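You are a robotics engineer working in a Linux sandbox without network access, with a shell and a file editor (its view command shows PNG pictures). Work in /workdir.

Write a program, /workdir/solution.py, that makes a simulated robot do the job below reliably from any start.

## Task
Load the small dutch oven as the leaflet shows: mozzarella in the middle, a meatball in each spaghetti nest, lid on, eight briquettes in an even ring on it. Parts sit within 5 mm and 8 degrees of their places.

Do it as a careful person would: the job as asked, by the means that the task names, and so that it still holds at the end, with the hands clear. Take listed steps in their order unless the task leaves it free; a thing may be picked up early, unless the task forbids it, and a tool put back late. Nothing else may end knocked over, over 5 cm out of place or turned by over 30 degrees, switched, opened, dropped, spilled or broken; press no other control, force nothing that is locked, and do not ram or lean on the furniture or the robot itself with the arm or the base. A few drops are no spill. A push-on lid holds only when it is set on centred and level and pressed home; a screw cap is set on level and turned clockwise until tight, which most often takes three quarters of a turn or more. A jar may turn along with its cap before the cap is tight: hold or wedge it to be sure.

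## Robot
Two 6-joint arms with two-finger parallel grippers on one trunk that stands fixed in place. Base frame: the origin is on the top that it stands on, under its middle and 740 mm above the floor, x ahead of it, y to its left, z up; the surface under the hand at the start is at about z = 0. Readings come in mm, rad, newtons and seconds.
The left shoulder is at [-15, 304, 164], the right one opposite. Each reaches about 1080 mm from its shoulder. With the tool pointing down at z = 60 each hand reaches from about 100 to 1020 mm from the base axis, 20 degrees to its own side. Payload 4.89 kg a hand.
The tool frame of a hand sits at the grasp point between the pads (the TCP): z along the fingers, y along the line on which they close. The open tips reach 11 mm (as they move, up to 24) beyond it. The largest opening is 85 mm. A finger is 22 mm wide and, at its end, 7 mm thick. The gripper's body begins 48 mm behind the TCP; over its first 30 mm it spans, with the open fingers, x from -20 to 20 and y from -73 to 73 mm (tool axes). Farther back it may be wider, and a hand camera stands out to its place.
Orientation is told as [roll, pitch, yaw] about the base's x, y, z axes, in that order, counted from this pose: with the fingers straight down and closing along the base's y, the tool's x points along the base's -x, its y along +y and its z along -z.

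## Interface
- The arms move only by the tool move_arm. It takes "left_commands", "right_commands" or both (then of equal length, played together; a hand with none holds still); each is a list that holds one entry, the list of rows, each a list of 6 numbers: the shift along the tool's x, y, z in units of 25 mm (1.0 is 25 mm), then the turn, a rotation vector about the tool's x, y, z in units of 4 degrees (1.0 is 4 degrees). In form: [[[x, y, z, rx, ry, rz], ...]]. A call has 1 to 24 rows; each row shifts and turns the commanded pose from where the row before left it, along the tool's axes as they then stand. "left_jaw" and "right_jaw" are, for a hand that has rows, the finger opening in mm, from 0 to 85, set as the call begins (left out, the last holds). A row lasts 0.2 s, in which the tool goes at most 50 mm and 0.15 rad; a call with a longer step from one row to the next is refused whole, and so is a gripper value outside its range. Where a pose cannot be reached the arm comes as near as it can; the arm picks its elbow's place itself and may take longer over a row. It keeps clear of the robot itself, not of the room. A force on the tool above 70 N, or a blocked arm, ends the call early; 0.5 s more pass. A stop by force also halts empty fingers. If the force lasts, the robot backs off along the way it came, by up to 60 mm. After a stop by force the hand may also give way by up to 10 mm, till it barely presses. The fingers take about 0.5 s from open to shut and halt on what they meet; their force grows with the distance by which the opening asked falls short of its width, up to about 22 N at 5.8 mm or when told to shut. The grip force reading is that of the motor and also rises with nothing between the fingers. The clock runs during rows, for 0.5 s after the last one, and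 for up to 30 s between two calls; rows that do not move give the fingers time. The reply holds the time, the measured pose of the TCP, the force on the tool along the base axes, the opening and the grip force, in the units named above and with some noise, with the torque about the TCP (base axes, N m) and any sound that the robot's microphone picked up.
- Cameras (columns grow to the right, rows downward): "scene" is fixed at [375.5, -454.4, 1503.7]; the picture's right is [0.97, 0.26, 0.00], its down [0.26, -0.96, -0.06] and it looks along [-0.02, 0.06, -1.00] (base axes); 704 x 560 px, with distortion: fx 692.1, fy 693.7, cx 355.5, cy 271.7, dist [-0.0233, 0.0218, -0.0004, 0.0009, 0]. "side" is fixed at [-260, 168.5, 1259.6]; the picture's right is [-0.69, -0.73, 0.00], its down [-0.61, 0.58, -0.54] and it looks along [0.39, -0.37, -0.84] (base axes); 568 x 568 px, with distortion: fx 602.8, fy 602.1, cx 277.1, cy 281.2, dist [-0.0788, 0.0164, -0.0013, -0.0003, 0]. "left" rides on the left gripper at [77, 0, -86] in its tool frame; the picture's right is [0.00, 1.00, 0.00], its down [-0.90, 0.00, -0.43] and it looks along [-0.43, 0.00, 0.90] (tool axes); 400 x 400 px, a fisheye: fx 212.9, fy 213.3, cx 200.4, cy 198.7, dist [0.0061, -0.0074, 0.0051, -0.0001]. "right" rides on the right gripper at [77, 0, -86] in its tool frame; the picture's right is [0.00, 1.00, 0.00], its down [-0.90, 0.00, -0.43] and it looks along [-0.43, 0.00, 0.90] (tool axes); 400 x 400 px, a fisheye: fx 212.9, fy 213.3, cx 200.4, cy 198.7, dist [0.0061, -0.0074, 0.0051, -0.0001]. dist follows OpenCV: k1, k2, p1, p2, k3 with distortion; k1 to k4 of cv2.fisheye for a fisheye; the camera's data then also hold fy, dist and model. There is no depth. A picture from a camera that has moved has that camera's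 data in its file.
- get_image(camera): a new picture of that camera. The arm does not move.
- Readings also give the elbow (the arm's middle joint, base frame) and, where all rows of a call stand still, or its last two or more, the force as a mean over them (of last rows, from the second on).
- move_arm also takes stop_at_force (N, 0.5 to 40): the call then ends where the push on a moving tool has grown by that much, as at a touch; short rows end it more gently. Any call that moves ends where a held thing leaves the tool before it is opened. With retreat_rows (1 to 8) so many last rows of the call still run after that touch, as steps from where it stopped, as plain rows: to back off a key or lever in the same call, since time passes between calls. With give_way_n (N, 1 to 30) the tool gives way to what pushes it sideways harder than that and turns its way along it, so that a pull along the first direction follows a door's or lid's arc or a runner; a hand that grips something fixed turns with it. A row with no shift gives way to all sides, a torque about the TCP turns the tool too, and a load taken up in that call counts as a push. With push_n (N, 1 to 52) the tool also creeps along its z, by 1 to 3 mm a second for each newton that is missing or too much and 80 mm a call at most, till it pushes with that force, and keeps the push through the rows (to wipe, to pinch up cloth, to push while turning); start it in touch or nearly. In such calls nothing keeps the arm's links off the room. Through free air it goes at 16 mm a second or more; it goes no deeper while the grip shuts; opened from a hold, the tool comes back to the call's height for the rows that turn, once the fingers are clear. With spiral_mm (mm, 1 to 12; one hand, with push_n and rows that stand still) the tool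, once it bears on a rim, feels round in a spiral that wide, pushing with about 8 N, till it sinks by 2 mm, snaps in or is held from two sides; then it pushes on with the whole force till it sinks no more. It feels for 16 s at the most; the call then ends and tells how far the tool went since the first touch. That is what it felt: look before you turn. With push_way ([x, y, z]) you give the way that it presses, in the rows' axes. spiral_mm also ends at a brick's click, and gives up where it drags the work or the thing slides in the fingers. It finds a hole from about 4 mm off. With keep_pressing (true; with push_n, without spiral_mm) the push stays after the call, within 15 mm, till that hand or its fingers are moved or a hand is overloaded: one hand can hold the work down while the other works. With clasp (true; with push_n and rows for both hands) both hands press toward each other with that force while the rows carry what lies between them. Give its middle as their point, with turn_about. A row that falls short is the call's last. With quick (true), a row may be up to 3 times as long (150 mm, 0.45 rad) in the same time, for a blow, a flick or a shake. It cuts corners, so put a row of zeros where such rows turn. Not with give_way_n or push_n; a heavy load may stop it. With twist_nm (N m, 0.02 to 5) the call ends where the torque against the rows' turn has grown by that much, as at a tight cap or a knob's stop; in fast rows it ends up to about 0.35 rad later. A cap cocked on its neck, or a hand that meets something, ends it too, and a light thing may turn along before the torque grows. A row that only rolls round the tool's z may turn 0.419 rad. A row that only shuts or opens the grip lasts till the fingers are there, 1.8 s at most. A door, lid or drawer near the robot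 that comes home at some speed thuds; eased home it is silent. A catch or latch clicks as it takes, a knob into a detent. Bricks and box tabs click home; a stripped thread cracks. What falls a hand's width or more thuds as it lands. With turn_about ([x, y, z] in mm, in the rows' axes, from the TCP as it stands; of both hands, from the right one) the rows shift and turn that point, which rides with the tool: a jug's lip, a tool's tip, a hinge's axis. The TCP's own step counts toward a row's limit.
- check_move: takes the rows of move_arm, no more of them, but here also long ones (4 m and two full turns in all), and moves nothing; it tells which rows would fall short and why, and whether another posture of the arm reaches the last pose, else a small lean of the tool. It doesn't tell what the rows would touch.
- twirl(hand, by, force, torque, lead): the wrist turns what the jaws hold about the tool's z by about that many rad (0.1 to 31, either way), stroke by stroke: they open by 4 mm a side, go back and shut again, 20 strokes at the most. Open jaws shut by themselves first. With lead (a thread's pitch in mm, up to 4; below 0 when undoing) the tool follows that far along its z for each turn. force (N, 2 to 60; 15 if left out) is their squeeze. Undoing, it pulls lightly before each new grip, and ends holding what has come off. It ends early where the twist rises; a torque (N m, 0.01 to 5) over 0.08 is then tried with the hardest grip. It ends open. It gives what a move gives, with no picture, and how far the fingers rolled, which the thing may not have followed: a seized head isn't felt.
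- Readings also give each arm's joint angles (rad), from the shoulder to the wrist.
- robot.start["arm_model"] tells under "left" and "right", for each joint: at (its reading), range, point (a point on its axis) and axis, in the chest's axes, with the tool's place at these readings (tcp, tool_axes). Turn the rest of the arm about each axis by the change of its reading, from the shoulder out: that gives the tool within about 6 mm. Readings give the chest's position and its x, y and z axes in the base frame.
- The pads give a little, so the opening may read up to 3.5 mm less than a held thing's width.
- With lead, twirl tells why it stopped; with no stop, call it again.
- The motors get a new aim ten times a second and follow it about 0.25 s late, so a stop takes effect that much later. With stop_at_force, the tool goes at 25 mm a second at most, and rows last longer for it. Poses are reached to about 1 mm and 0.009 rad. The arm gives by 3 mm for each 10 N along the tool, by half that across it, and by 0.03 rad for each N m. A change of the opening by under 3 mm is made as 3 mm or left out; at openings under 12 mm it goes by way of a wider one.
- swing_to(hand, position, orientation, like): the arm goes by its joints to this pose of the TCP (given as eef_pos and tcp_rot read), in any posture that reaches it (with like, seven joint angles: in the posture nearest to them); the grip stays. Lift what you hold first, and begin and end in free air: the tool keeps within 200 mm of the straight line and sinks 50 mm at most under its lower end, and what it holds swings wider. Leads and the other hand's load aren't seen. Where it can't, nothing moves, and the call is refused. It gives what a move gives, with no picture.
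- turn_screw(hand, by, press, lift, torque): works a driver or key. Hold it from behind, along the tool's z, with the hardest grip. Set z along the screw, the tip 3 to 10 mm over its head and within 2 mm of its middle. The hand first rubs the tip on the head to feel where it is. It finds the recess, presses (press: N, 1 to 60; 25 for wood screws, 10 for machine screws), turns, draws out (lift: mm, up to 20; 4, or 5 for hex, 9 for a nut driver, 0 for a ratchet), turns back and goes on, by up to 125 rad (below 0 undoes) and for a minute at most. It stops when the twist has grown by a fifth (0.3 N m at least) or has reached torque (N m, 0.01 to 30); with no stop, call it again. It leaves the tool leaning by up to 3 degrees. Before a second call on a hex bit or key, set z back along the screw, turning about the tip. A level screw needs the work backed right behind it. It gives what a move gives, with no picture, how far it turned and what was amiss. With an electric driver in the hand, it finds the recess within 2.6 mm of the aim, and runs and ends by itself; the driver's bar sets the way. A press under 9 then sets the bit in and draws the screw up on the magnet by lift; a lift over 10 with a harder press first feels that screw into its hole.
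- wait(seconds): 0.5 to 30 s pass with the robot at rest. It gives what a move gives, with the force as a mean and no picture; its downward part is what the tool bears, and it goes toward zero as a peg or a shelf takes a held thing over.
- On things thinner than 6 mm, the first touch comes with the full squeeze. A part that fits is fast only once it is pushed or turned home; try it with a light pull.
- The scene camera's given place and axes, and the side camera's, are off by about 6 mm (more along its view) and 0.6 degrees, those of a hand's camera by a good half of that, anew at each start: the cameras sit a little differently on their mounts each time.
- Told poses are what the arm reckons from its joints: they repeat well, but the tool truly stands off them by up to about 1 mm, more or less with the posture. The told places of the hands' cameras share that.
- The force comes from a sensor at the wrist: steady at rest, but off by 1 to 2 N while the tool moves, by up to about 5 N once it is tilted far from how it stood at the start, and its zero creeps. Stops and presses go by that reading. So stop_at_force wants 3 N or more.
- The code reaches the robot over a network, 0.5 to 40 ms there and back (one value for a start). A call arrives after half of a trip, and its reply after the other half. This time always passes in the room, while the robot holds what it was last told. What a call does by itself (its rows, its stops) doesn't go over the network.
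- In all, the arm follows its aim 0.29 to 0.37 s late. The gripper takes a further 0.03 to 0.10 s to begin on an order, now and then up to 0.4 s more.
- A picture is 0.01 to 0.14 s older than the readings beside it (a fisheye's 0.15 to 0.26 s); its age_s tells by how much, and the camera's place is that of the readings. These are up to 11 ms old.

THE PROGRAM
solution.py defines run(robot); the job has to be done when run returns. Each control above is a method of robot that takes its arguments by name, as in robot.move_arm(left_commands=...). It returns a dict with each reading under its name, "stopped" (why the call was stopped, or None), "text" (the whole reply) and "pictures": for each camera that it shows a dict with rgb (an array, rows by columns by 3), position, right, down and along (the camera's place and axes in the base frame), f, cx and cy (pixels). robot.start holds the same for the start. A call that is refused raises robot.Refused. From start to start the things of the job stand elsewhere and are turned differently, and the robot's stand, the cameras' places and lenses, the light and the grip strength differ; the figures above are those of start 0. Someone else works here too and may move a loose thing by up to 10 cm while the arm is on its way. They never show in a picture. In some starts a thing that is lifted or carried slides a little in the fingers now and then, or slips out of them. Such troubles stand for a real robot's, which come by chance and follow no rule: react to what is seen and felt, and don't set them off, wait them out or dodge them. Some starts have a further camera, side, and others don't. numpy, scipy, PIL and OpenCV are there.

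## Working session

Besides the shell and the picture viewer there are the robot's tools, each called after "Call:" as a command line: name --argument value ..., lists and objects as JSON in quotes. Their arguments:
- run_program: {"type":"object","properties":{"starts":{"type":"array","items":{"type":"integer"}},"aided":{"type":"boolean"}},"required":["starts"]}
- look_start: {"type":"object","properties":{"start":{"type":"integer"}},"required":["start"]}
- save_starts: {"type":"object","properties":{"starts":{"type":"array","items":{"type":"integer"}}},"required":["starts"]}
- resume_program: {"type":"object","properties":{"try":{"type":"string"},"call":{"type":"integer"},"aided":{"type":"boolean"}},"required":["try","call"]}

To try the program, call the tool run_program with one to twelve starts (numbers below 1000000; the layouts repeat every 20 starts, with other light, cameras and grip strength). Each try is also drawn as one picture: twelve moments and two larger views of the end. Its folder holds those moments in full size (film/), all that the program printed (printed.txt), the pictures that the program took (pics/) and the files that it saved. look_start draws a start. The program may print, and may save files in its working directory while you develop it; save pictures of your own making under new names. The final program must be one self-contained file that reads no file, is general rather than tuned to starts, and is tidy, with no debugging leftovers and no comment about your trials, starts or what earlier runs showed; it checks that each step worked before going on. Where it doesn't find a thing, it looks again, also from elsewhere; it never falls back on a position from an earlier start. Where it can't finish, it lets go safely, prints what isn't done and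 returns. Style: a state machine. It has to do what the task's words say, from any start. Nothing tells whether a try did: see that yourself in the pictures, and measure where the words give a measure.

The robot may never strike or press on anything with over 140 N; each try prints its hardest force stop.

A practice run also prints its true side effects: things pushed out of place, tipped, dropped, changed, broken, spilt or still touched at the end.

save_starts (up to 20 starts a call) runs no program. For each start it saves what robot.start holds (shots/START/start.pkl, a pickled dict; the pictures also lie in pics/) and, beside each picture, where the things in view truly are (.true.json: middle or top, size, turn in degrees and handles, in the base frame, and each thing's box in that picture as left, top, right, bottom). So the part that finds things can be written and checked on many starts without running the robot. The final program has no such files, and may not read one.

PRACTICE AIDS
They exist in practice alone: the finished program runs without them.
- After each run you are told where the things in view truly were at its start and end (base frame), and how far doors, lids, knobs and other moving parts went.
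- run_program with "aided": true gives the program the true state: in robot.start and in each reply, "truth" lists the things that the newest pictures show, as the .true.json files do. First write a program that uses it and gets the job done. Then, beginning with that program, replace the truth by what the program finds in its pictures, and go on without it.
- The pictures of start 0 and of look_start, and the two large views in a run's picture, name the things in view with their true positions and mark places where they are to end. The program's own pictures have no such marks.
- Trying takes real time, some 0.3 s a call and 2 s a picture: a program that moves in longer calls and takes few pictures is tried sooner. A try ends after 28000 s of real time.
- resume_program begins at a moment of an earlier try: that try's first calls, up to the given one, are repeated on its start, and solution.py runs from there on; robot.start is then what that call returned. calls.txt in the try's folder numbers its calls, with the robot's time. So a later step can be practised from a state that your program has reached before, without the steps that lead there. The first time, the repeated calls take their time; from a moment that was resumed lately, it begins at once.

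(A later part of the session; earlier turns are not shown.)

```bash
cd /workdir/dev; cat build.sh; ./build.sh; wc /workdir/solution.py; wc -l p_*.py; python -m pyflakes /workdir/solution.py 2>&1 | head; awk 'length>120' /workdir/solution.py | wc -l; awk 'length>110' /workdir/solution.py | wc -l
```

```text
#!/bin/bash
# build.sh [cheat flags | -]  : with an argument adds the dev tail
cd /workdir/dev
cat p_head.py p_view.py p_kit.py p_find.py p_arm.py p_room.py p_move.py p_job.py > /workdir/solution.py
if [ -n "$1" ]; then sed "s/__CHEAT__/'$1'/" tail.py >> /workdir/solution.py; fi
python -m py_compile /workdir/solution.py && wc -l /workdir/solution.py
1628 /workdir/solution.py
 1628 10366 84062 /workdir/solution.py
   93 p_arm.py
   40 p_dbg.py
  339 p_find.py
   69 p_head.py
  491 p_job.py
   95 p_kit.py
  298 p_move.py
  110 p_room.py
  133 p_view.py
 1668 total
python3.13: No module named pyflakes
17
73
```

```bash
cd /workdir; sed -n 1,420p solution.py
```

```text
"""Loads the small dutch oven: mozzarella, nests, meatballs, lid and a ring of briquettes.

Lengths are in mm and angles in rad, in the robot's base frame. A pose is
[x, y, z, yaw, lean]: the jaws always close level, and the wrist leans towards the yaw.
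"""
import math
from collections import Counter
from dataclasses import dataclass, field, replace
from enum import Enum, auto
from functools import cached_property
from itertools import islice

import cv2
import numpy as np
from scipy import ndimage
from scipy.optimize import least_squares
from scipy.spatial.transform import Rotation

DEG = math.pi / 180
UP = np.array([0.0, 0.0, 1.0])
TOOL_DOWN = np.diag([-1.0, 1.0, -1.0])
CAMERA_IN_TOOL = np.array([77.0, 0.0, -86.0])

# Sizes of the kit. The lid's heights count from its underside.
RIM_RADIUS, RIM_Z, SAUCE_RADIUS, SAUCE_Z, EAR_REACH, EAR_Z = 103.8, 104.1, 87.8, 33.4, 128.0, 95.0
LID_RADIUS, LID_FACE, LID_EDGE, LID_TOP, LID_SEAT = 107.0, 11.2, 22.5, 51.0, 99.0
BAR_LENGTH, BAR_WIDTH = 50.0, 13.0
PAGE_WIDTH, PAGE_HEIGHT, PAGE_LEAN = 420.0, 297.0, 30 * DEG
TRAY_Z, NEST_FLOOR = 4.0, 11.5

# The leaflet's plan.
NEST_RING, BRIQUETTE_RING = 52.3, 71.3


def wrap(angle, period=2 * math.pi):
    return (angle + period / 2) % period - period / 2


def heading(angle):
    """Level unit vector(s) at an angle about the base's z."""
    return np.stack([np.cos(angle), np.sin(angle), np.zeros_like(angle, float)], -1)


def length(vectors):
    return np.sqrt(np.sum(np.square(vectors), -1))


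def apart(points, others):
    """Distance in plan."""
    return length(np.asarray(points)[..., :2] - np.asarray(others)[..., :2])


def at_height(point, z):
    return np.array([point[0], point[1], z], float)


def tool_axes(poses):
    """The tool's x, y and z as the columns of a matrix."""
    ahead, lean = heading(poses[..., 3]), poses[..., 4, None]
    return np.stack([UP * np.sin(lean) - ahead * np.cos(lean),
                     heading(poses[..., 3] + math.pi / 2),
                     -UP * np.cos(lean) - ahead * np.sin(lean)], -1)


def tip_reach(opening):
    """How far the finger tips reach beyond the TCP."""
    return 24.3 - 57.15 * (1 - math.sqrt(1 - ((opening / 2 - 5.7) / 57.15) ** 2))


# ---------------------------------------------------------------- cameras

class View:
    """A picture with its camera. For a hand's camera, opening is that of the fingers."""

    def __init__(self, picture, opening=None, mount=np.zeros(6)):
        self.rgb = cv2.GaussianBlur(picture["rgb"].astype(np.float32), (0, 0), 0.7)
        left, _, right = np.linalg.svd(np.array([picture[k] for k in ("right", "down", "along")]).T)
        self.told = np.array(picture["position"], float), left @ right
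        self.focal = np.array([picture["f"], picture.get("fy", picture["f"])])
        self.middle = np.array([picture["cx"], picture["cy"]])
        self.dist = np.array(picture.get("dist", np.zeros(5)), float)
        self.fisheye = picture.get("model") == "fisheye"
        self.remount(mount)
        self.clear = np.zeros(self.rgb.shape[:2], np.uint8)
        self.clear[4:-4, 4:-4] = 1
        if opening is not None:
            self.hide_gripper(opening)

    def remount(self, mount):
        """Corrects the told place by a shift and a turn in the camera's own axes."""
        place, axes = self.told
        self.place = place + axes @ mount[:3]
        self.axes = axes @ Rotation.from_rotvec(mount[3:]).as_matrix()

    def hide_gripper(self, opening):
        rows, columns = np.indices(self.clear.shape)
        self.clear[np.hypot(columns - self.middle[0], rows - self.middle[1]) > 228] = 0
        tilt = math.atan2(0.43, 0.90)
        turn = np.array([[0, -math.cos(tilt), -math.sin(tilt)], [1, 0, 0],
                         [0, -math.sin(tilt), math.cos(tilt)]])
        half, tip = opening / 2, tip_reach(opening)
        finger = [(12, half - 1.5, tip + 2), (12, half + 9, tip + 2), (12, half + 16, tip - 22),
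                  (12, half + 16, tip - 45), (12, half - 1.5, tip - 45)]
        linkage = [(20, half - 1.5, tip - 43), (20, half + 28, tip - 40), (20, half + 52, tip - 66),
                   (20, 110, -85), (20, 0, -85)]
        body = [(20, 0, -52), (20, 60, -52), (20, 60, -110), (20, 0, -110)]
        for outline in (finger, linkage, body):
            for side in (-1, 1):
                corners = np.array([(x * way, y * side, z) for x, y, z in outline for way in (-1, 1)])
                pixels = self.lens((corners - CAMERA_IN_TOOL) @ turn)
                cv2.fillConvexPoly(self.clear, cv2.convexHull(pixels.round().astype(np.int32)), 0)

    def lens(self, points):
        """Pixels of points in the camera's axes."""
        if self.fisheye:
            radius = length(points[..., :2]) + 1e-9
            angle = np.arctan2(radius, points[..., 2])
            bent = angle * np.polyval([*self.dist[3::-1], 1], angle ** 2)
            return points[..., :2] * (bent / radius)[..., None] * self.focal + self.middle
        k1, k2, p1, p2, k3 = self.dist
        x, y = np.moveaxis(points[..., :2] / np.maximum(points[..., 2:], 1.0), -1, 0).clip(-1.2, 1.2)
        square = x * x + y * y
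        gain = np.polyval([k3, k2, k1, 1], square)
        return np.stack([x * gain + 2 * p1 * x * y + p2 * (square + 2 * x * x),
                         y * gain + 2 * p2 * x * y + p1 * (square + 2 * y * y)], -1) * self.focal + self.middle

    def project(self, points):
        return self.lens((points - self.place) @ self.axes)

    def rays(self, pixels):
        """Unit lines of sight through the pixels of a hand's camera."""
        flat = (pixels - self.middle) / self.focal
        bent = angle = length(flat) + 1e-9
        for _ in range(5):
            angle = bent / np.polyval([*self.dist[3::-1], 1], angle ** 2)
        return np.concatenate([flat * (np.sin(angle) / bent)[..., None], np.cos(angle)[..., None]], -1) @ self.axes.T

    def sample(self, image, points):
        """The image's values at a 2D array of points, and which of these are in clear sight."""
        pixels = self.project(points).astype(np.float32)
        return (cv2.remap(image, pixels, None, cv2.INTER_CUBIC),
                cv2.remap(self.clear, pixels, None, cv2.INTER_NEAREST) > 0)

    @cached_property
    def grey(self):
        return self.rgb.mean(2)

    @cached_property
    def shade(self):
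        return np.log(self.grey + 8)

    @cached_property
    def white(self):
        """The grey level of the bright things in view."""
        return np.percentile(self.grey[self.clear > 0], 90)

    @cached_property
    def red(self):
        return self.tint(1, -1, 0)

    @cached_property
    def green(self):
        return self.tint(0, 1, -1)

    def tint(self, *weights):
        """A difference of colour channels, free of brightness and of the camera's colour cast."""
        tint = self.rgb @ np.float32(weights) / (3 * self.grey + 20)
        return tint - np.median(tint[(self.clear > 0) & (np.ptp(self.rgb, axis=2) < 0.2 * self.grey + 2)])

    def sees(self, point):
        return self.sample(self.clear, point[None, None])[1].item()


def level_grid(centre, half_x, half_y, step):
    """Points of a level patch; rows run along x and columns along y."""
    x, y = np.meshgrid(np.arange(-half_x, half_x + 1e-6, step), np.arange(-half_y, half_y + 1e-6, step),
                       indexing="ij")
    return centre + np.stack([x, y, np.zeros_like(x)], -1)


def disc_mean(values, seen, inner, outer, step):
    """Mean of the seen values in a ring round each cell, and the share of the ring that is seen."""
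    span = np.arange(-math.ceil(outer / step), math.ceil(outer / step) + 1) * step
    radius = np.hypot(*np.meshgrid(span, span))
    kernel = ((radius >= inner) & (radius <= outer)).astype(np.float32)
    total, share = (cv2.filter2D(image.astype(np.float32), -1, kernel / kernel.sum(), borderType=cv2.BORDER_CONSTANT)
                    for image in (values * seen, seen))
    return total / np.maximum(share, 0.02), share


def trace(view, image, points, outward, reach):
    """How far out from each point the image rises most steeply, how steeply, and if that is in sight."""
    step = max(0.25, reach / 24)
    offsets = np.arange(-reach, reach + 1e-6, step)
    values, seen = view.sample(image, points[:, None] + outward[:, None] * offsets[:, None])
    slope = ndimage.gaussian_filter(values, (1, 2), order=(0, 1), mode=("wrap", "nearest")) / step
    best, rows = slope[:, 1:-1].argmax(1) + 1, np.arange(len(points))
    before, peak, after = (slope[rows, best + shift] for shift in (-1, 0, 1))
    fine = (before - after) / np.minimum(2 * (before - 2 * peak + after), -1e-9)
    return offsets[best] + step * fine.clip(-1, 1), peak, seen.all(1)


# ---------------------------------------------------------------- the kit

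@dataclass(frozen=True)
class Grip:
    """One way to take a thing, with the openings to come with, to ask for and to let go with."""
    turns: tuple  # yaws of the hand against the thing's
    width: float
    opened: float
    shut: float
    released: float
    feel: float = 0.0    # on a thing that dents or breaks, the jaws feel on from `shut` in steps of this
    higher: float = 0.0  # it holds the thing this much above the usual point


@dataclass(frozen=True)
class Kind:
    name: str
    radius: float
    height: float
    grip_z: float         # the pads hold it this far above its underside ...
    bite: float           # ... and the tips reach this far past that point
    grips: tuple
    profile: tuple = ()   # (radius, z) of the edges that can make its outline
    colour: tuple = None  # red less green and green less blue, where it has a colour
    period: float = 0.0   # it looks the same after this turn; 0 if it is round
    lean: float = 25 * DEG  # a lean of the wrist beyond this is unwelcome
    foot: float = 0.0     # the tips stay this far above its underside, to clear the rim of its tray


def rounded(radius, height, power):
    """The profile of a body that bulges like a ball (power 2) or a pillow."""
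    return tuple((radius * (1 - abs(share) ** power) ** (1 / power), height * (1 + share) / 2)
                 for share in np.linspace(-0.9, 0.9, 19))


def grips(turns, width, shut, feel=0.0, higher=0.0):
    """The grips for a small part: one with room to spare, one for tight places and,
    if the part can be held higher up, one that clears a rim."""
    tight = Grip(turns, width, width + 5, shut, width + 4, feel)
    return (replace(tight, opened=width + 10, released=width + 4.5), tight) + (replace(tight, higher=higher),) * (higher > 0)


ANY_TURN = tuple(np.arange(0, 360, 15) * DEG)
SQUARE_TURNS = tuple(np.arange(0, 360, 90) * DEG)
MOZZARELLA = Kind("mozzarella", 18, 22, 16, 6, grips(ANY_TURN, 36, 35, feel=0.2), ((16.6, 2), (17.5, 5), (17.5, 19)))
# A nest narrows towards its top, so it is held as low as can be.
NEST = Kind("nest", 27, 26, 15, 7, grips(ANY_TURN, 53, 53.4, feel=0.4), ((25.4, 2.5), (26.5, 13), (24.8, 23.5)),
            (0.077, 0.129), foot=8)
# The fingers don't fit into a nest, so a meatball is held with their very tips and nearly upright.
MEATBALL = Kind("meatball", 14.5, 27, 13.5, 0.5, grips(ANY_TURN, 29, 25), rounded(14.5, 24, 2), (0.13, 0.066), lean=10 * DEG)
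BRIQUETTE = Kind("briquette", 22, 26, 13, 4, grips(SQUARE_TURNS, 40.5, 35, higher=3.5), rounded(21.2, 24, 2.6),
                 period=math.pi / 2)
LID = Kind("lid", LID_RADIUS, LID_TOP, 45, 16, (Grip(SQUARE_TURNS[::2], BAR_WIDTH, 34, 0, 30),
                                                Grip(SQUARE_TURNS[1::2], BAR_LENGTH, 68, 0, 64)), period=math.pi)
FOOD = (MOZZARELLA, NEST, MEATBALL)


@dataclass(eq=False)
class Spot:
    """Where a thing stands or is to stand: the middle of its underside, and its turn."""
    place: np.ndarray
    yaw: float = 0.0
    kind: Kind = None
    brim: float = 0.0  # the finger tips have to stay above this
    axis: np.ndarray = field(default_factory=UP.copy)
    match: float = 1.0  # the share of its outline that showed in the picture

    @property
    def tilt(self):
        return math.acos(np.clip(self.axis[2], -1, 1))

    @property
    def overturned(self):
        return self.axis[2] < 0

    @property
    def middle(self):
        return self.place + UP * self.kind.height / 2


def grip_poses(spot, grip, turns, leans):
    """Poses that hold a thing on a spot, for all pairs of turn and lean."""
    poses = np.zeros((len(turns), len(leans), 5))
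    poses[..., 3], poses[..., 4] = spot.yaw + np.array(turns)[:, None], leans
    poses[..., :3] = (spot.place + UP * (spot.kind.grip_z + grip.higher)
                      - tool_axes(poses)[..., 2] * (tip_reach(grip.width) - spot.kind.bite))
    lowest = poses[..., 2] - tip_reach(grip.width) * np.cos(leans) - 11 * abs(np.sin(leans))
    poses[..., 2] += np.maximum(max(spot.brim, spot.place[2] + spot.kind.foot) - lowest, 0)
    return poses


def raised(poses, height):
    return poses + np.array([0, 0, height, 0, 0])


# ---------------------------------------------------------------- finding the large things

TABLE_MIDDLE, TABLE_HALF = np.array([350.0, 0.0, 0.0]), (450, 1000)


def find_oven(views):
    """Rough place of the oven, from the red disc of its sauce; None if it doesn't show."""
    step = 5.0
    grid = level_grid(at_height(TABLE_MIDDLE, SAUCE_Z), *TABLE_HALF, step)
    score = np.zeros(grid.shape[:2])
    for view in views:
        tint, seen = view.sample(cv2.GaussianBlur(view.red, (0, 0), 1), grid)
        red = tint > 0.085
        inside, share = disc_mean(red, seen, 0, SAUCE_RADIUS - 6, step)
        outside, _ = disc_mean(red, seen, SAUCE_RADIUS + 12, SAUCE_RADIUS + 40, step)
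        score += np.maximum(inside * share - outside, 0) ** 2
    score = ndimage.gaussian_filter(score, 2)
    best = np.unravel_index(score.argmax(), score.shape)
    return at_height(grid[best], 0) if score[best] > 0.4 ** 2 else None


def page_axes(yaw):
    """The leaflet's directions: to its reader's left, up the page and out of its face."""
    ahead = heading(yaw)
    return (heading(yaw + math.pi / 2), ahead * math.sin(PAGE_LEAN) + UP * math.cos(PAGE_LEAN),
            UP * math.sin(PAGE_LEAN) - ahead * math.cos(PAGE_LEAN))


def find_leaflet(view, oven):
    """The leaflet behind the oven, from the blank margin of its page; None if it doesn't show."""
    along = np.linspace(-0.48, 0.48, 30) * PAGE_WIDTH
    upward = np.linspace(0.03, 0.7, 15) * PAGE_HEIGHT
    border = np.array([(u, 0, 0, 1) for u in along]
                      + [(way * PAGE_WIDTH / 2, v, -way, 0) for v in upward for way in (-1, 1)])
    yellow = cv2.GaussianBlur(view.tint(0.5, 0.5, -1), (0, 0), 0.7)

    def best(middle, half, step, yaws):
        places = level_grid(middle, *half, step).reshape(-1, 1, 3)
        found = []
        for yaw in yaws:
            axes = np.array(page_axes(yaw)[:2])
            (inner, seen), (outer, also) = (
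                view.sample(yellow, places + (border[:, :2] + way * step * border[:, 2:]) @ axes) for way in (1, -1))
            score = (np.tanh((inner - outer) / 0.02) * (seen & also)).sum(1) / ((seen & also).sum(1) + 30)
            found.append((score.max(), yaw, places[score.argmax(), 0]))
        return max(found, key=lambda entry: entry[0])

    _, yaw, place = best(oven + [180, 0, 0], (110, 350), 10, np.arange(-16, 17, 4) * DEG)
    score, yaw, place = best(place, (12, 20), 4, yaw + np.arange(-3, 4) * DEG)
    return Spot(place, yaw) if score > 0.25 else None


@dataclass(frozen=True)
class Ring:
    """A circular edge, across which the feature rises outwards by at least `slope` a mm."""
    radius: float
    z: float
    feature: callable
    slope: float
    hidden_from: float  # a camera this far out on a side doesn't see the edge there


AROUND = heading(np.arange(0, 360, 3) * DEG)
OVEN_RINGS = (Ring(SAUCE_RADIUS, SAUCE_Z, lambda view: view.rgb[..., 1] - view.rgb[..., 0], 0.8, 100),
              Ring(RIM_RADIUS, RIM_Z, lambda view: view.grey, 1.5, 90))
LID_RINGS = (Ring(99.2, LID_FACE, lambda view: -view.grey, 1.0, 70),
             Ring(104.6, LID_EDGE, lambda view: view.grey, 1.5, 70))
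MOUNT_LEEWAY = np.array([3, 3, 3, 0.4 * DEG, 0.4 * DEG, 0.4 * DEG])


def soften(misses):
    """Takes the weight off large misses."""
    return misses / np.sqrt((np.hypot(1, misses / 0.4) + 1) / 2)


def fit_rings(views, rings, rough, free=(1, 1, 0, 0, 0), calibrate=False):
    """Fits a round thing to its edges; None if they aren't there.

    Gives its place, its axis and the cameras' mount. `free` tells which of x, y, z and the
    two tilts may change.
    """
    leeway = np.r_[np.multiply(free, [40, 40, 15, 0.15, 0.15]), MOUNT_LEEWAY * calibrate]
    images = [[ring.feature(view) for ring in rings] for view in views]

    def unpack(trial):
        values = np.zeros(11)
        values[leeway > 0] = trial * leeway[leeway > 0]
        return rough + values[:3], Rotation.from_rotvec([*values[3:5], 0]).as_matrix(), values[5:]

    def misses(trial):
        place, axes, mount = unpack(trial)
        found = []
        for view, ring, pixels in edges:
            if calibrate:
                view.remount(mount)
            centre, rays = place + ring.z * axes[:, 2], view.rays(pixels)
            hits = view.place + rays * ((centre - view.place) @ axes[:, 2] / (rays @ axes[:, 2]))[:, None]
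            found.append(length(hits - centre) - ring.radius)
        return found

    fit = np.zeros(np.count_nonzero(leeway))
    for reach in (16, 6, 3):
        place, axes, _ = unpack(fit)
        outward, edges, in_sight = AROUND @ axes.T, [], []
        for view, features in zip(views, images):
            for ring, image in zip(rings, features):
                circle = place + ring.z * axes[:, 2] + ring.radius * outward
                offset, slope, seen = trace(view, image, circle, outward, reach)
                seen &= outward @ (view.place - place) < ring.hidden_from
                in_sight.append(seen.sum())
                edges.append((view, ring, view.project(circle + offset[:, None] * outward)[seen & (slope > ring.slope)]))
        fit = least_squares(lambda trial: np.r_[soften(np.concatenate(misses(trial))), trial], fit).x
    hits, in_sight = np.reshape([[np.sum(abs(miss) < 1) for miss in misses(fit)], in_sight], (2, len(views), -1))
    shown = np.all(hits.sum(1) > np.maximum(0.32 * in_sight.sum(1), 16)) and np.all(hits >= 0.12 * in_sight)
    return unpack(fit) if shown else None


def find_ears(views, centre):
    """The oven's turn: the direction, away from the robot, that is square to its ears."""
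    angles = np.arange(0, 360, 0.5) * DEG
    points = at_height(centre, EAR_Z) + heading(angles) * np.linspace(EAR_REACH - 14, EAR_REACH - 7, 5)[:, None, None]
    outside = at_height(centre, EAR_Z) + heading(angles) * np.linspace(EAR_REACH + 4, EAR_REACH + 9, 3)[:, None, None]
    flank, tip, half_width = 0, 0, 24
```

```bash
cd /workdir; sed -n 420,840p solution.py
```

```text
    flank, tip, half_width = 0, 0, 24
    for view in views:
        (ear, seen), (beyond, also) = view.sample(view.shade, points), view.sample(view.shade, outside)
        ear, seen = ear.mean(0), seen.all(0)
        rise = np.tanh(ndimage.gaussian_filter1d(ear, 1.5, order=1, mode="wrap") / 0.1) * ndimage.minimum_filter1d(seen, 7)
        flank = flank + ndimage.gaussian_filter1d(np.roll(rise, -half_width) - np.roll(rise, half_width), 2, mode="wrap")
        tip = tip + ndimage.uniform_filter1d(np.tanh((beyond.mean(0) - ear) / 0.3) * seen * also.all(0), 30, mode="wrap")
    score = (flank + tip).reshape(2, -1).sum(0)
    near = score.argmax() + np.arange(-10, 11)
    weights = np.maximum(flank.reshape(2, -1).sum(0).take(near, mode="wrap"), 0) ** 2 + 1e-9
    return wrap(np.average(near, weights=weights) * 0.5 * DEG - math.pi / 2, math.pi)


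def outline_match(view, image, grid, step, points, normals, noise):
    """For each cell of a level grid, how well the image's slopes point out of an outline round it."""
    values, seen = view.sample(image, grid)
    seen = ndimage.binary_erosion(seen, iterations=2).astype(np.float32)
    slopes = np.array([ndimage.gaussian_filter(values, 1.2, order=order) / step for order in ((1, 0), (0, 1))])
    slopes *= seen / np.sqrt(np.sum(slopes ** 2, 0) + noise ** 2)
    cells = np.round(points[:, :2] / step).astype(int)
    half, sums = abs(cells).max(), []
    for layer, weights in ((slopes[0], normals[:, 0]), (slopes[1], normals[:, 1]), (seen, 1.0)):
        kernel = np.zeros((2 * half + 1,) * 2, np.float32)
        np.add.at(kernel, tuple(cells.T + half), weights / len(cells))
        sums.append(cv2.filter2D(layer, -1, kernel, borderType=cv2.BORDER_CONSTANT))
    return (sums[0] + sums[1]) / np.maximum(sums[2], 0.7)


def peaks(score, grid, step, spacing, least):
    """The cells that are best within a spacing, best first."""
    top = (score == ndimage.maximum_filter(score, 2 * round(spacing / step) + 1)) & (score > least)
    return grid[top][np.argsort(-score[top])]


def spot_lids(view, centre, reach):
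    """Rough places, best first, of what may be the lid on the level of a centre."""
    step = 3.0
    grid = level_grid(centre + UP * LID_EDGE, reach + LID_RADIUS, reach + LID_RADIUS, step)
    score = outline_match(view, view.shade, grid, step, AROUND * LID_RINGS[1].radius, AROUND, 0.03)
    return [place - UP * LID_EDGE for place in peaks(score, grid, step, 60, 0.4) if apart(place, centre) < reach]


def find_bar(views, place, axes):
    """The direction of the lid's handle, from the long edges of its bar and from its posts."""
    angles = np.arange(0, 180, 0.5) * DEG
    along, across = heading(angles)[:, None] @ axes.T, heading(angles + math.pi / 2)[:, None] @ axes.T
    middle = place + axes[:, 2] * (LID_TOP - 1.5) + along * np.linspace(-20, 20, 15)[:, None]
    score = 0
    for view in views:
        bands, seen = zip(*(view.sample(view.shade, middle + across * shift) for shift in np.arange(-12, 12.1, 0.5)))
        seen = np.array(seen[1:]) & np.array(seen[:-1])
        score = score + np.sum(((np.diff(bands, axis=0) * seen).sum(2) / (seen.sum(2) + 3)) ** 2, 0)
    score = ndimage.gaussian_filter1d(score, 2, mode="wrap")
    return angles[score.argmax()]


def fit_lid(views, rough):
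    """The lid near a rough place, or None. It counts as level unless it fits only with a tilt;
    then it is given the place under its handle."""
    fit = fit_rings(views, LID_RINGS, rough, (1, 1, 1, 0, 0)) or fit_rings(views, LID_RINGS, rough, (1, 1, 1, 1, 1))
    if fit is None:
        return None
    place, axes, _ = fit
    place[2] = next((level for level in (0, LID_SEAT) if abs(place[2] - level) < 2), place[2])
    lid = Spot(place + (axes[:, 2] - UP) * LID.grip_z, find_bar(views, place, axes), LID, axis=axes[:, 2])
    return None if top_colour(views[0], lid, 0.3, 0.6)[0] > 0.05 else lid


# ---------------------------------------------------------------- finding the small parts

def unlike(view, kind):
    """An image that is low on a kind of part and rises at its outline."""
    if kind.colour:
        return np.hypot(view.red - kind.colour[0], view.green - kind.colour[1]) * 5
    return -15 * view.green - 0.7 * view.shade if kind is MOZZARELLA else view.shade


def plan_outline(kind, yaw):
    """A part's outline of radius 1, seen from above, and its outward normals."""
    power, way = 3.0 if kind.period else 2.0, AROUND[::2]
    points = way / np.sum(abs(way) ** power, 1, keepdims=True) ** (1 / power)
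    normals = np.sign(points) * abs(points) ** (power - 1)
    turn = Rotation.from_rotvec(UP * yaw)
    return turn.apply(points), turn.apply(normals / length(normals)[:, None])


def silhouette(view, spot):
    """The points of a part that make its outline in a view, and their outward normals."""
    outline, normals = plan_outline(spot.kind, spot.yaw)
    radii, heights = np.array(spot.kind.profile).T
    points = spot.place + outline[:, None] * radii[:, None] + UP * heights[:, None]
    spread = np.sum((points - view.place) * normals[:, None], -1) / (view.place[2] - points[..., 2])
    return points[np.arange(len(points)), spread.argmax(1)], normals


def spot_parts(view, kind, centre, reach):
    """Rough spots, best first, of what may be parts of a kind on the level of a centre."""
    radius, z = max(kind.profile)
    step, image = 1.5, unlike(view, kind)
    grid = level_grid(centre + UP * z, reach + radius, reach + radius, step)
    yaws = np.arange(0, kind.period or 1e-3, 15 * DEG)
    scores = np.array([outline_match(view, image, grid, step, points * radius, normals, 0.012)
                       for points, normals in (plan_outline(kind, yaw) for yaw in yaws)])
    cells = peaks(scores.max(0), np.moveaxis(np.indices(grid.shape[:2]), 0, -1), step, radius * 0.8, 0.42)
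    return [Spot(grid[row, column] - UP * z, yaws[scores[:, row, column].argmax()], kind)
            for row, column in cells[:30] if apart(grid[row, column], centre) < reach]


def fit_part(views, rough):
    """Fits a part to its outline, and with two views its height as well; None if it isn't one."""
    kind, spot = rough.kind, replace(rough)
    sink, least = (3, 0.5) if len(views) > 1 else (0.01, 0.62 if kind.colour else 0.76)
    images = [unlike(view, kind) for view in views]
    for reach in (6, 4, 2.5, 2.5):
        terms, offsets, trust = [], [], []
        for view, image in zip(views, images):
            points, normals = silhouette(view, spot)
            offset, slope, seen = trace(view, image, points, normals, reach)
            rise = np.sum((points - view.place) * normals, 1) / (view.place[2] - points[:, 2])
            turn = np.cross(points - spot.place, normals)[:, 2]
            terms.append(np.c_[normals[:, :2], rise, turn, np.ones(len(rise))][seen])
            offsets.append(offset[seen])
            trust.append(np.clip(slope[seen] / 0.03 - 0.2, 0, 1))
        counts = [len(offset) for offset in offsets]
        if min(counts) < 8 or counts[0] < 22:
            return None
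        terms, offsets, trust = np.concatenate(terms), np.concatenate(offsets), np.concatenate(trust)
        prior = np.diag((2 / np.array([30, 30, sink, 1, 0.6])) ** 2)
        pull = prior @ [0, 0, rough.place[2] - spot.place[2], 0, 0]
        change = np.zeros(5)
        for softness in (reach, 2, 1, 0.7, 0.7):
            weights = trust / (1 + ((offsets - terms @ change) / softness) ** 2)
            change = np.linalg.solve(terms.T * weights @ terms + prior, terms.T * weights @ offsets + pull)
        spot.place, spot.yaw = spot.place + change[:3], spot.yaw + change[3]
    hits = trust * (abs(offsets - terms @ change) < 1.0)
    spot.match = min(share.mean() for share in np.split(hits, np.cumsum(counts)[:-1]))
    if spot.match < least or not looks_like(views[0], spot):
        return None
    spot.axis = -UP if kind is NEST and shows_underside(views[0], spot) else UP
    return spot


def top_colour(view, spot, inner, outer):
    """Median red, green and grey in a ring on a part's top, between shares of its radius."""
    top = spot.place + UP * spot.kind.height * 0.9 + AROUND * spot.kind.radius * np.linspace(inner, outer, 3)[:, None, None]
    values, seen = zip(*(view.sample(image, top) for image in (view.red, view.green, view.grey)))
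    return [np.median(value[seen[0]]) if seen[0].mean() > 0.3 else math.nan for value in values]


def shows_underside(view, nest):
    """Whether a nest is bright in its middle, where it has a dark hollow if it stands upright."""
    (_, green, middle), (_, _, wall) = top_colour(view, nest, 0.1, 0.45), top_colour(view, nest, 0.75, 0.85)
    return middle > 0.8 * wall and green > 0.11


def looks_like(view, spot):
    """Whether a spot has the looks of its kind."""
    kind = spot.kind
    red, green, grey = top_colour(view, spot, *((0.75, 0.85) if kind is NEST else (0.25, 0.55)))
    if kind.colour:
        return math.hypot(red - kind.colour[0], green - kind.colour[1]) < (0.06 if kind is NEST else 0.04)
    light = grey / view.white
    return abs(red) < 0.03 and abs(green - 0.005) < 0.035 and (light > 0.85 if kind is MOZZARELLA else light < 0.8)


class Mottling:
    """The pattern on the briquettes' faces. It is learnt from those on the tray, and finds them
    on the lid, against which their outlines hardly show."""
    RADIUS = 15
    DISC = length(level_grid(np.zeros(3), RADIUS, RADIUS, 1)) <= RADIUS
    YAWS = np.arange(0, 360, 3) * DEG

    def __init__(self):
        self.faces = []  # for each face that was seen, the patches that show it

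    @staticmethod
    def speckles(view, centre, half, yaw=0.0):
        """The fine detail on the tops of briquettes round a place, in cells of a mm, and the cells' places."""
        grid = centre + level_grid(np.zeros(3), half + 6, half + 6, 1) @ Rotation.from_rotvec(-UP * yaw).as_matrix()
        shade, seen = view.sample(view.shade, grid + UP * (BRIQUETTE.height - 3))
        detail = ndimage.gaussian_filter(shade, 0.6) - ndimage.gaussian_filter(shade, 2)
        return (np.tanh(detail / 0.04) * seen)[6:-6, 6:-6], grid[6:-6, 6:-6]

    def learn(self, view, spot):
        patch = self.speckles(view, spot.place, self.RADIUS, spot.yaw)[0]
        pairs = [(face, np.rot90(patch, turn)) for face in self.faces for turn in range(4)]
        likeness = [np.corrcoef(np.mean(face, 0)[self.DISC], turned[self.DISC])[0, 1] for face, turned in pairs]
        if max(likeness, default=0) > 0.25:
            face, turned = pairs[np.argmax(likeness)]
            face.append(turned)
        else:
            self.faces.append([patch])

    def scores(self, image, face):
        """For each yaw and cell, how well a face fits the image there."""
        pattern = np.mean(face, 0)
        pattern = pattern - pattern[self.DISC].mean()
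        own = np.sum(pattern[self.DISC] ** 2)
        energy = cv2.filter2D(image ** 2, -1, self.DISC.astype(np.float32))
        return np.array([cv2.filter2D(image, -1, ndimage.rotate(pattern, yaw / DEG, reshape=False) * self.DISC)
                         for yaw in self.YAWS]) / np.sqrt(own * (energy + own))

    def find(self, view, centre, reach):
        """The briquettes on the level of a centre."""
        image, grid = self.speckles(view, centre, reach + self.RADIUS)
        found = []
        for face in sorted(self.faces, key=len, reverse=True):
            scores = self.scores(image, face)
            for place in peaks(scores.max(0), grid, 1, 20, 0.44):
                near = apart(grid, place) < 3
                weights = np.maximum(scores[:, near] - scores[:, near].max() + 0.05, 0)
                if apart(place, centre) < reach and all(apart(place, spot.place) > 30 for spot in found):
                    found.append(Spot(np.average(grid[near], 0, weights.sum(0)),
                                      np.angle(weights.sum(1) @ np.exp(1j * self.YAWS)), match=scores[:, near].max()))
        return found


# ---------------------------------------------------------------- the arms' geometry

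UPPER_ARM, FOREARM, WRIST_SIDE, WRIST_LINK, WRIST_TO_TCP = 425.0, 392.0, 134.0, 100.0, 242.0
DRUM_OFFSET, DRUM_RADIUS = 132.0, 87.0


def hand_balls(opening):
    """Balls [x, y, z, radius] in the tool's axes that cover the gripper and its camera."""
    half, tip = opening / 2, tip_reach(opening)
    body = [[0, 0, -z, 42] for z in (92, 125, 165)] + [[80, 0, -92, 21], [86, 0, -106, 24], [60, 0, -125, 18]]
    finger = [[0, 36 + half * 0.38, -66, 22], [0, half + 18, tip - 57, 15], [0, 18, -68, 24], [0, half + 8, tip - 34, 12]]
    for across, out, back, radius in (((-9, 9), 25.7, 50, 7), ((-13, 13), 7.7, 44.5, 7),
                                      ((-4, 4), 6, 21, 7), ((-7.5, 0, 7.5), 3.5, 3.5, 3.5)):
        finger += [[x, half + out, tip - back, radius] for x in across]
    return np.array(body + [[x, side * y, z, radius] for x, y, z, radius in finger for side in (-1, 1)], float)


def load_balls(kind):
    """Balls, from the TCP and along the base's axes, that cover a thing in the hand."""
    if kind is LID:
        return np.array([[*(way[:2] * 95), -41, 13] for way in AROUND[::5]] + [[0, 0, -41, 13]])
    return np.array([[0.0, 0, -15, 22]] if kind else np.zeros((0, 4)))


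def gap_between(balls, others):
    """Smallest gap, for each pose, between two sets of balls."""
    balls, others = balls.astype(np.float32)[:, :, None], others.astype(np.float32)[:, None]
    square = sum((balls[..., axis] - others[..., axis]) ** 2 for axis in range(3))
    return (np.sqrt(square) - balls[..., 3] - others[..., 3]).min((1, 2))


class Chain:
    """Inverse kinematics of one arm, and the balls that cover its links."""

    def __init__(self, shoulder):
        self.shoulder = shoulder
        self.sign = 1.0 if shoulder[1] < 0 else -1.0

    def to_polar(self, poses):
        """[swivel, reach and height of the wrist, yaw against the swivel, lean]."""
        wrist = poses[..., :3] - WRIST_TO_TCP * tool_axes(poses)[..., 2] - self.shoulder
        reach = np.sqrt(np.maximum(length(wrist[..., :2]) ** 2 - WRIST_SIDE ** 2, 1.0))
        swivel = wrap(np.arctan2(wrist[..., 1], wrist[..., 0]) - self.sign * np.arctan2(WRIST_SIDE, reach))
        return np.stack([swivel, reach, wrist[..., 2], wrap(poses[..., 3] - swivel), poses[..., 4]], -1)

    def from_polar(self, polar):
        swivel = polar[..., 0]
        wrist = (self.shoulder + heading(swivel) * polar[..., 1, None] + UP * polar[..., 2, None]
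                 + heading(swivel + self.sign * math.pi / 2) * WRIST_SIDE)
        poses = np.concatenate([wrist, (swivel + polar[..., 3])[..., None], polar[..., 4:]], -1)
        poses[..., :3] += WRIST_TO_TCP * tool_axes(poses)[..., 2]
        return poses

    def posture(self, poses, tool, load):
        """For each pose the balls of the links and those of the tool and its load, and how far the
        arm is, in mm or like measure, from the limits of the joints and from meeting itself."""
        axes, polar = tool_axes(poses), self.to_polar(poses)
        out, side = heading(polar[:, 0]), heading(polar[:, 0] + self.sign * math.pi / 2)
        wrist = poses[:, :3] - WRIST_TO_TCP * axes[..., 2]
        link = self.sign * np.cross(axes[..., 2], side)
        spread = length(link)
        link = link / np.maximum(spread, 1e-6)[:, None]
        fore_end = wrist - WRIST_LINK * link - WRIST_SIDE * side
        far, high = np.sum((fore_end - self.shoulder) * out, -1), fore_end[:, 2] - self.shoulder[2]
        span = np.hypot(far, high)
        inner = (UPPER_ARM ** 2 + span ** 2 - FOREARM ** 2) / (2 * UPPER_ARM * span)
        lift = np.arctan2(far, high) - np.arccos(np.clip(inner, -1, 1))
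        elbow = self.shoulder + UPPER_ARM * (out * np.sin(lift)[:, None] + UP * np.cos(lift)[:, None])
        roll = np.arctan2(np.sum(axes[..., 2] * np.cross(-link, axes[..., 0]), -1), np.sum(-link * axes[..., 0], -1))
        fore = fore_end - elbow
        bend = wrap(np.arctan2(np.sum(fore * out, -1), fore[:, 2])
                    + np.arctan2(link[:, 2], np.sum(link * out, -1)) - 1.8)

        def rod(start, end, radius, count):
            centres = start[:, None] + (end - start)[:, None] * np.linspace(0, 1, count)[:, None]
            return np.concatenate([centres, np.full((len(poses), count, 1), radius)], -1)

        top = np.broadcast_to(self.shoulder, elbow.shape)
        column = rod(top - 130 * UP, top, 75, 3)
        upper = rod(top + DRUM_OFFSET * side, elbow + DRUM_OFFSET * side, DRUM_RADIUS, 10)
        forearm = rod(elbow + 7 * side, fore_end + 7 * side, 48, 10)
        wrists = np.concatenate([rod(fore_end, fore_end + 127 * side, 48, 4), rod(wrist - 125 * link, wrist, 48, 3),
                                 rod(wrist - 26 * axes[..., 2], wrist + 36 * axes[..., 2], 46, 2)], 1)
        hand = np.concatenate([poses[:, None, :3] + np.einsum("nij,kj->nki", axes, tool[:, :3]),
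                               np.broadcast_to(tool[:, 3:], (len(poses), len(tool), 1))], -1)
        hand = np.concatenate([hand, poses[:, None, :4] * [1, 1, 1, 0] + load], 1)
        root = np.concatenate([column, upper], 1)
        ease = np.min([gap_between(wrists, root), gap_between(hand, root) - 18, gap_between(hand, forearm) - 12,
                       span - 150, (800 - span) / 2, polar[:, 1] - 140, 150 * (lift + 1.5), 150 * (spread - 0.3),
                       150 * (2.8 - abs(polar[:, 0])), 150 * (2.95 - abs(roll)), 150 * (2.8 - abs(bend))], 0)
        return np.concatenate([root, forearm, wrists], 1), hand, ease


# ---------------------------------------------------------------- what is known of the room

POLE = np.array([[-10 - 0.2 * z, 0, z + 70, 55] for z in range(0, 700, 50)] + [[35, 0, 70, 48]], float)


def corner_gap(outside, above):
    """Gap to a body, from how far a point lies beside it and above it."""
    return np.hypot(np.maximum(outside, 0), np.maximum(above, 0)) + np.minimum(np.maximum(outside, above), 0)


def wall_gap(balls, centre, foot, top):
    """Gap to a thin round wall whose section runs from foot to top, both (radius, z)."""
    section, run = np.stack([apart(balls, centre), balls[..., 2] - centre[2]], -1) - foot, np.subtract(top, foot)
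    return length(section - np.clip(section @ run / (run @ run), 0, 1)[..., None] * run) - 2.5


@dataclass
class Room:
    oven: Spot = None
    leaflet: Spot = None
    things: list = field(default_factory=list)
    ground: list = field(default_factory=list)  # [x, y, radius] of the patches where the kit was seen

    def gap(self, balls, taken=None):
        """Smallest gap, for each pose, from balls to the room; they may touch what is to be taken."""
        place, ears = self.oven.place, self.oven.yaw + math.pi / 2
        gaps = [balls[..., 2], wall_gap(balls, place, (85, 0), (RIM_RADIUS - 2.5, RIM_Z - 2.5))]
        gaps += [length(balls[..., :3] - place - heading(ears + turn * DEG) * (EAR_REACH - 12) - UP * (EAR_Z - 6)) - 13
                 for turn in (-7, 7, 173, 187)]
        posts = [(place, SAUCE_RADIUS, SAUCE_Z)]
        for thing in self.things:
            if thing.kind is LID:
                gaps.append(wall_gap(balls, thing.place, (102, 3), (LID_RADIUS - 1.5, LID_EDGE - 2)))
                posts.append((thing.place, 100, thing.place[2] + LID_FACE))
                posts += [(thing.place + heading(thing.yaw) * shift, 8, thing.place[2] + LID_TOP)
                          for shift in (-18, -6, 6, 18) if thing is not taken]
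            elif thing is not taken:
                posts.append((thing.place, thing.kind.radius, thing.place[2] + thing.kind.height))
        gaps += [corner_gap(apart(balls, place) - radius, balls[..., 2] - top) for place, radius, top in posts]
        if self.leaflet:
            left, _, face = page_axes(self.leaflet.yaw)
            offset = balls[..., :3] - self.leaflet.place
            beside = np.hypot(np.maximum(abs(offset @ left) - PAGE_WIDTH / 2 - 20, 0), np.maximum(offset @ face - 8, 0))
            gaps.append(corner_gap(beside, offset[..., 2] - PAGE_HEIGHT * math.cos(PAGE_LEAN) - 25))
            gaps.append(PAGE_HEIGHT * math.sin(PAGE_LEAN) + 70 - offset[..., 0])
        return np.minimum((np.min(gaps, 0) - balls[..., 3]).min(1), gap_between(balls, POLE[None]))

    def beyond(self, balls):
        """How far balls lie outside the ground on which the kit was seen."""
        patches = np.array(self.ground)
        return (apart(balls[:, :, None], patches) - patches[:, 2]).min(2)

    def overhang(self, balls):
        """How far low balls reach out over unknown ground."""
        reach = np.minimum(self.beyond(balls), 3 * (170 - balls[..., 2]) + 2 * balls[..., 3]) + balls[..., 3]
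        return np.maximum(reach, 0).max(1)

    def unknown_gap(self, balls):
        """Gap to what may stand on unknown ground: the farther out, the higher it may be."""
        flank = (balls[..., 2] - 2.5 * (self.beyond(balls) - 110)) / 2.7
        return (np.maximum(flank, balls[..., 2] - 280) - balls[..., 3]).min(1)

    def free(self, balls, taken):
        return np.minimum(self.gap(balls, taken), self.unknown_gap(balls))

    def lid(self):
        return next((thing for thing in self.things if thing.kind is LID), None)

    def covered(self):
        return self.lid() is not None and self.lid().place[2] > RIM_Z / 2

    def on_oven(self, spot):
        return apart(spot.place, self.oven.place) < RIM_RADIUS

    def stand(self, kind, place, yaw=0.0):
        """The spot of a small part that stands on whatever there is at a place."""
        z, brim, lid = TRAY_Z, 0.0, self.lid()
        if lid and apart(place, lid.place) < LID_RADIUS:
            z, brim = lid.place[2] + LID_FACE, lid.place[2] + LID_FACE + 7
        elif kind is MEATBALL and (nest := self.nearest(NEST, place, 12)):
            z, brim = nest.place[2] + NEST_FLOOR, nest.place[2] + NEST.height
        elif apart(place, self.oven.place) < RIM_RADIUS:
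            z = SAUCE_Z
        return Spot(at_height(place, z), yaw, kind, brim)

    def nearest(self, kind, place, reach):
        near = [thing for thing in self.things if thing.kind is kind and apart(thing.place, place) < reach]
        return min(near, key=lambda thing: apart(thing.place, place), default=None)

    def add(self, thing):
        self.things.append(thing)
        self.ground.append([*thing.place[:2], thing.kind.radius + 12])

    def shows(self, view, thing):
        """Whether a view has a good sight of where a thing stands."""
        rim = thing.middle + AROUND[::10] * thing.kind.radius
        share = (view.place[2] - RIM_Z) / (view.place[2] - thing.middle[2])
        through = apart(view.place + (rim - view.place) * share, self.oven.place) < RIM_RADIUS
        hidden = thing.place[2] < RIM_Z / 2 and (through.any() if self.covered() or not self.on_oven(thing) else not through.all())
        steep = apart(view.place, thing.place) < 0.7 * (view.place[2] - thing.middle[2])
        return steep and not hidden and view.sample(view.clear, rim[None])[1].mean() > 0.8

    def hides(self, eye, point):
        """Whether the leaflet, whose drawings look like parts, lies on a line of sight."""
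        left, upward, face = page_axes(self.leaflet.yaw)
        before, behind = (eye - self.leaflet.place) @ face, (point - self.leaflet.place) @ face
        hit = eye + (point - eye) * before / (before - behind + 1e-9) - self.leaflet.place
        return before * behind < 0 and abs(hit @ left) < PAGE_WIDTH / 2 + 15 and hit @ upward < PAGE_HEIGHT + 25


# ---------------------------------------------------------------- moving an arm
```

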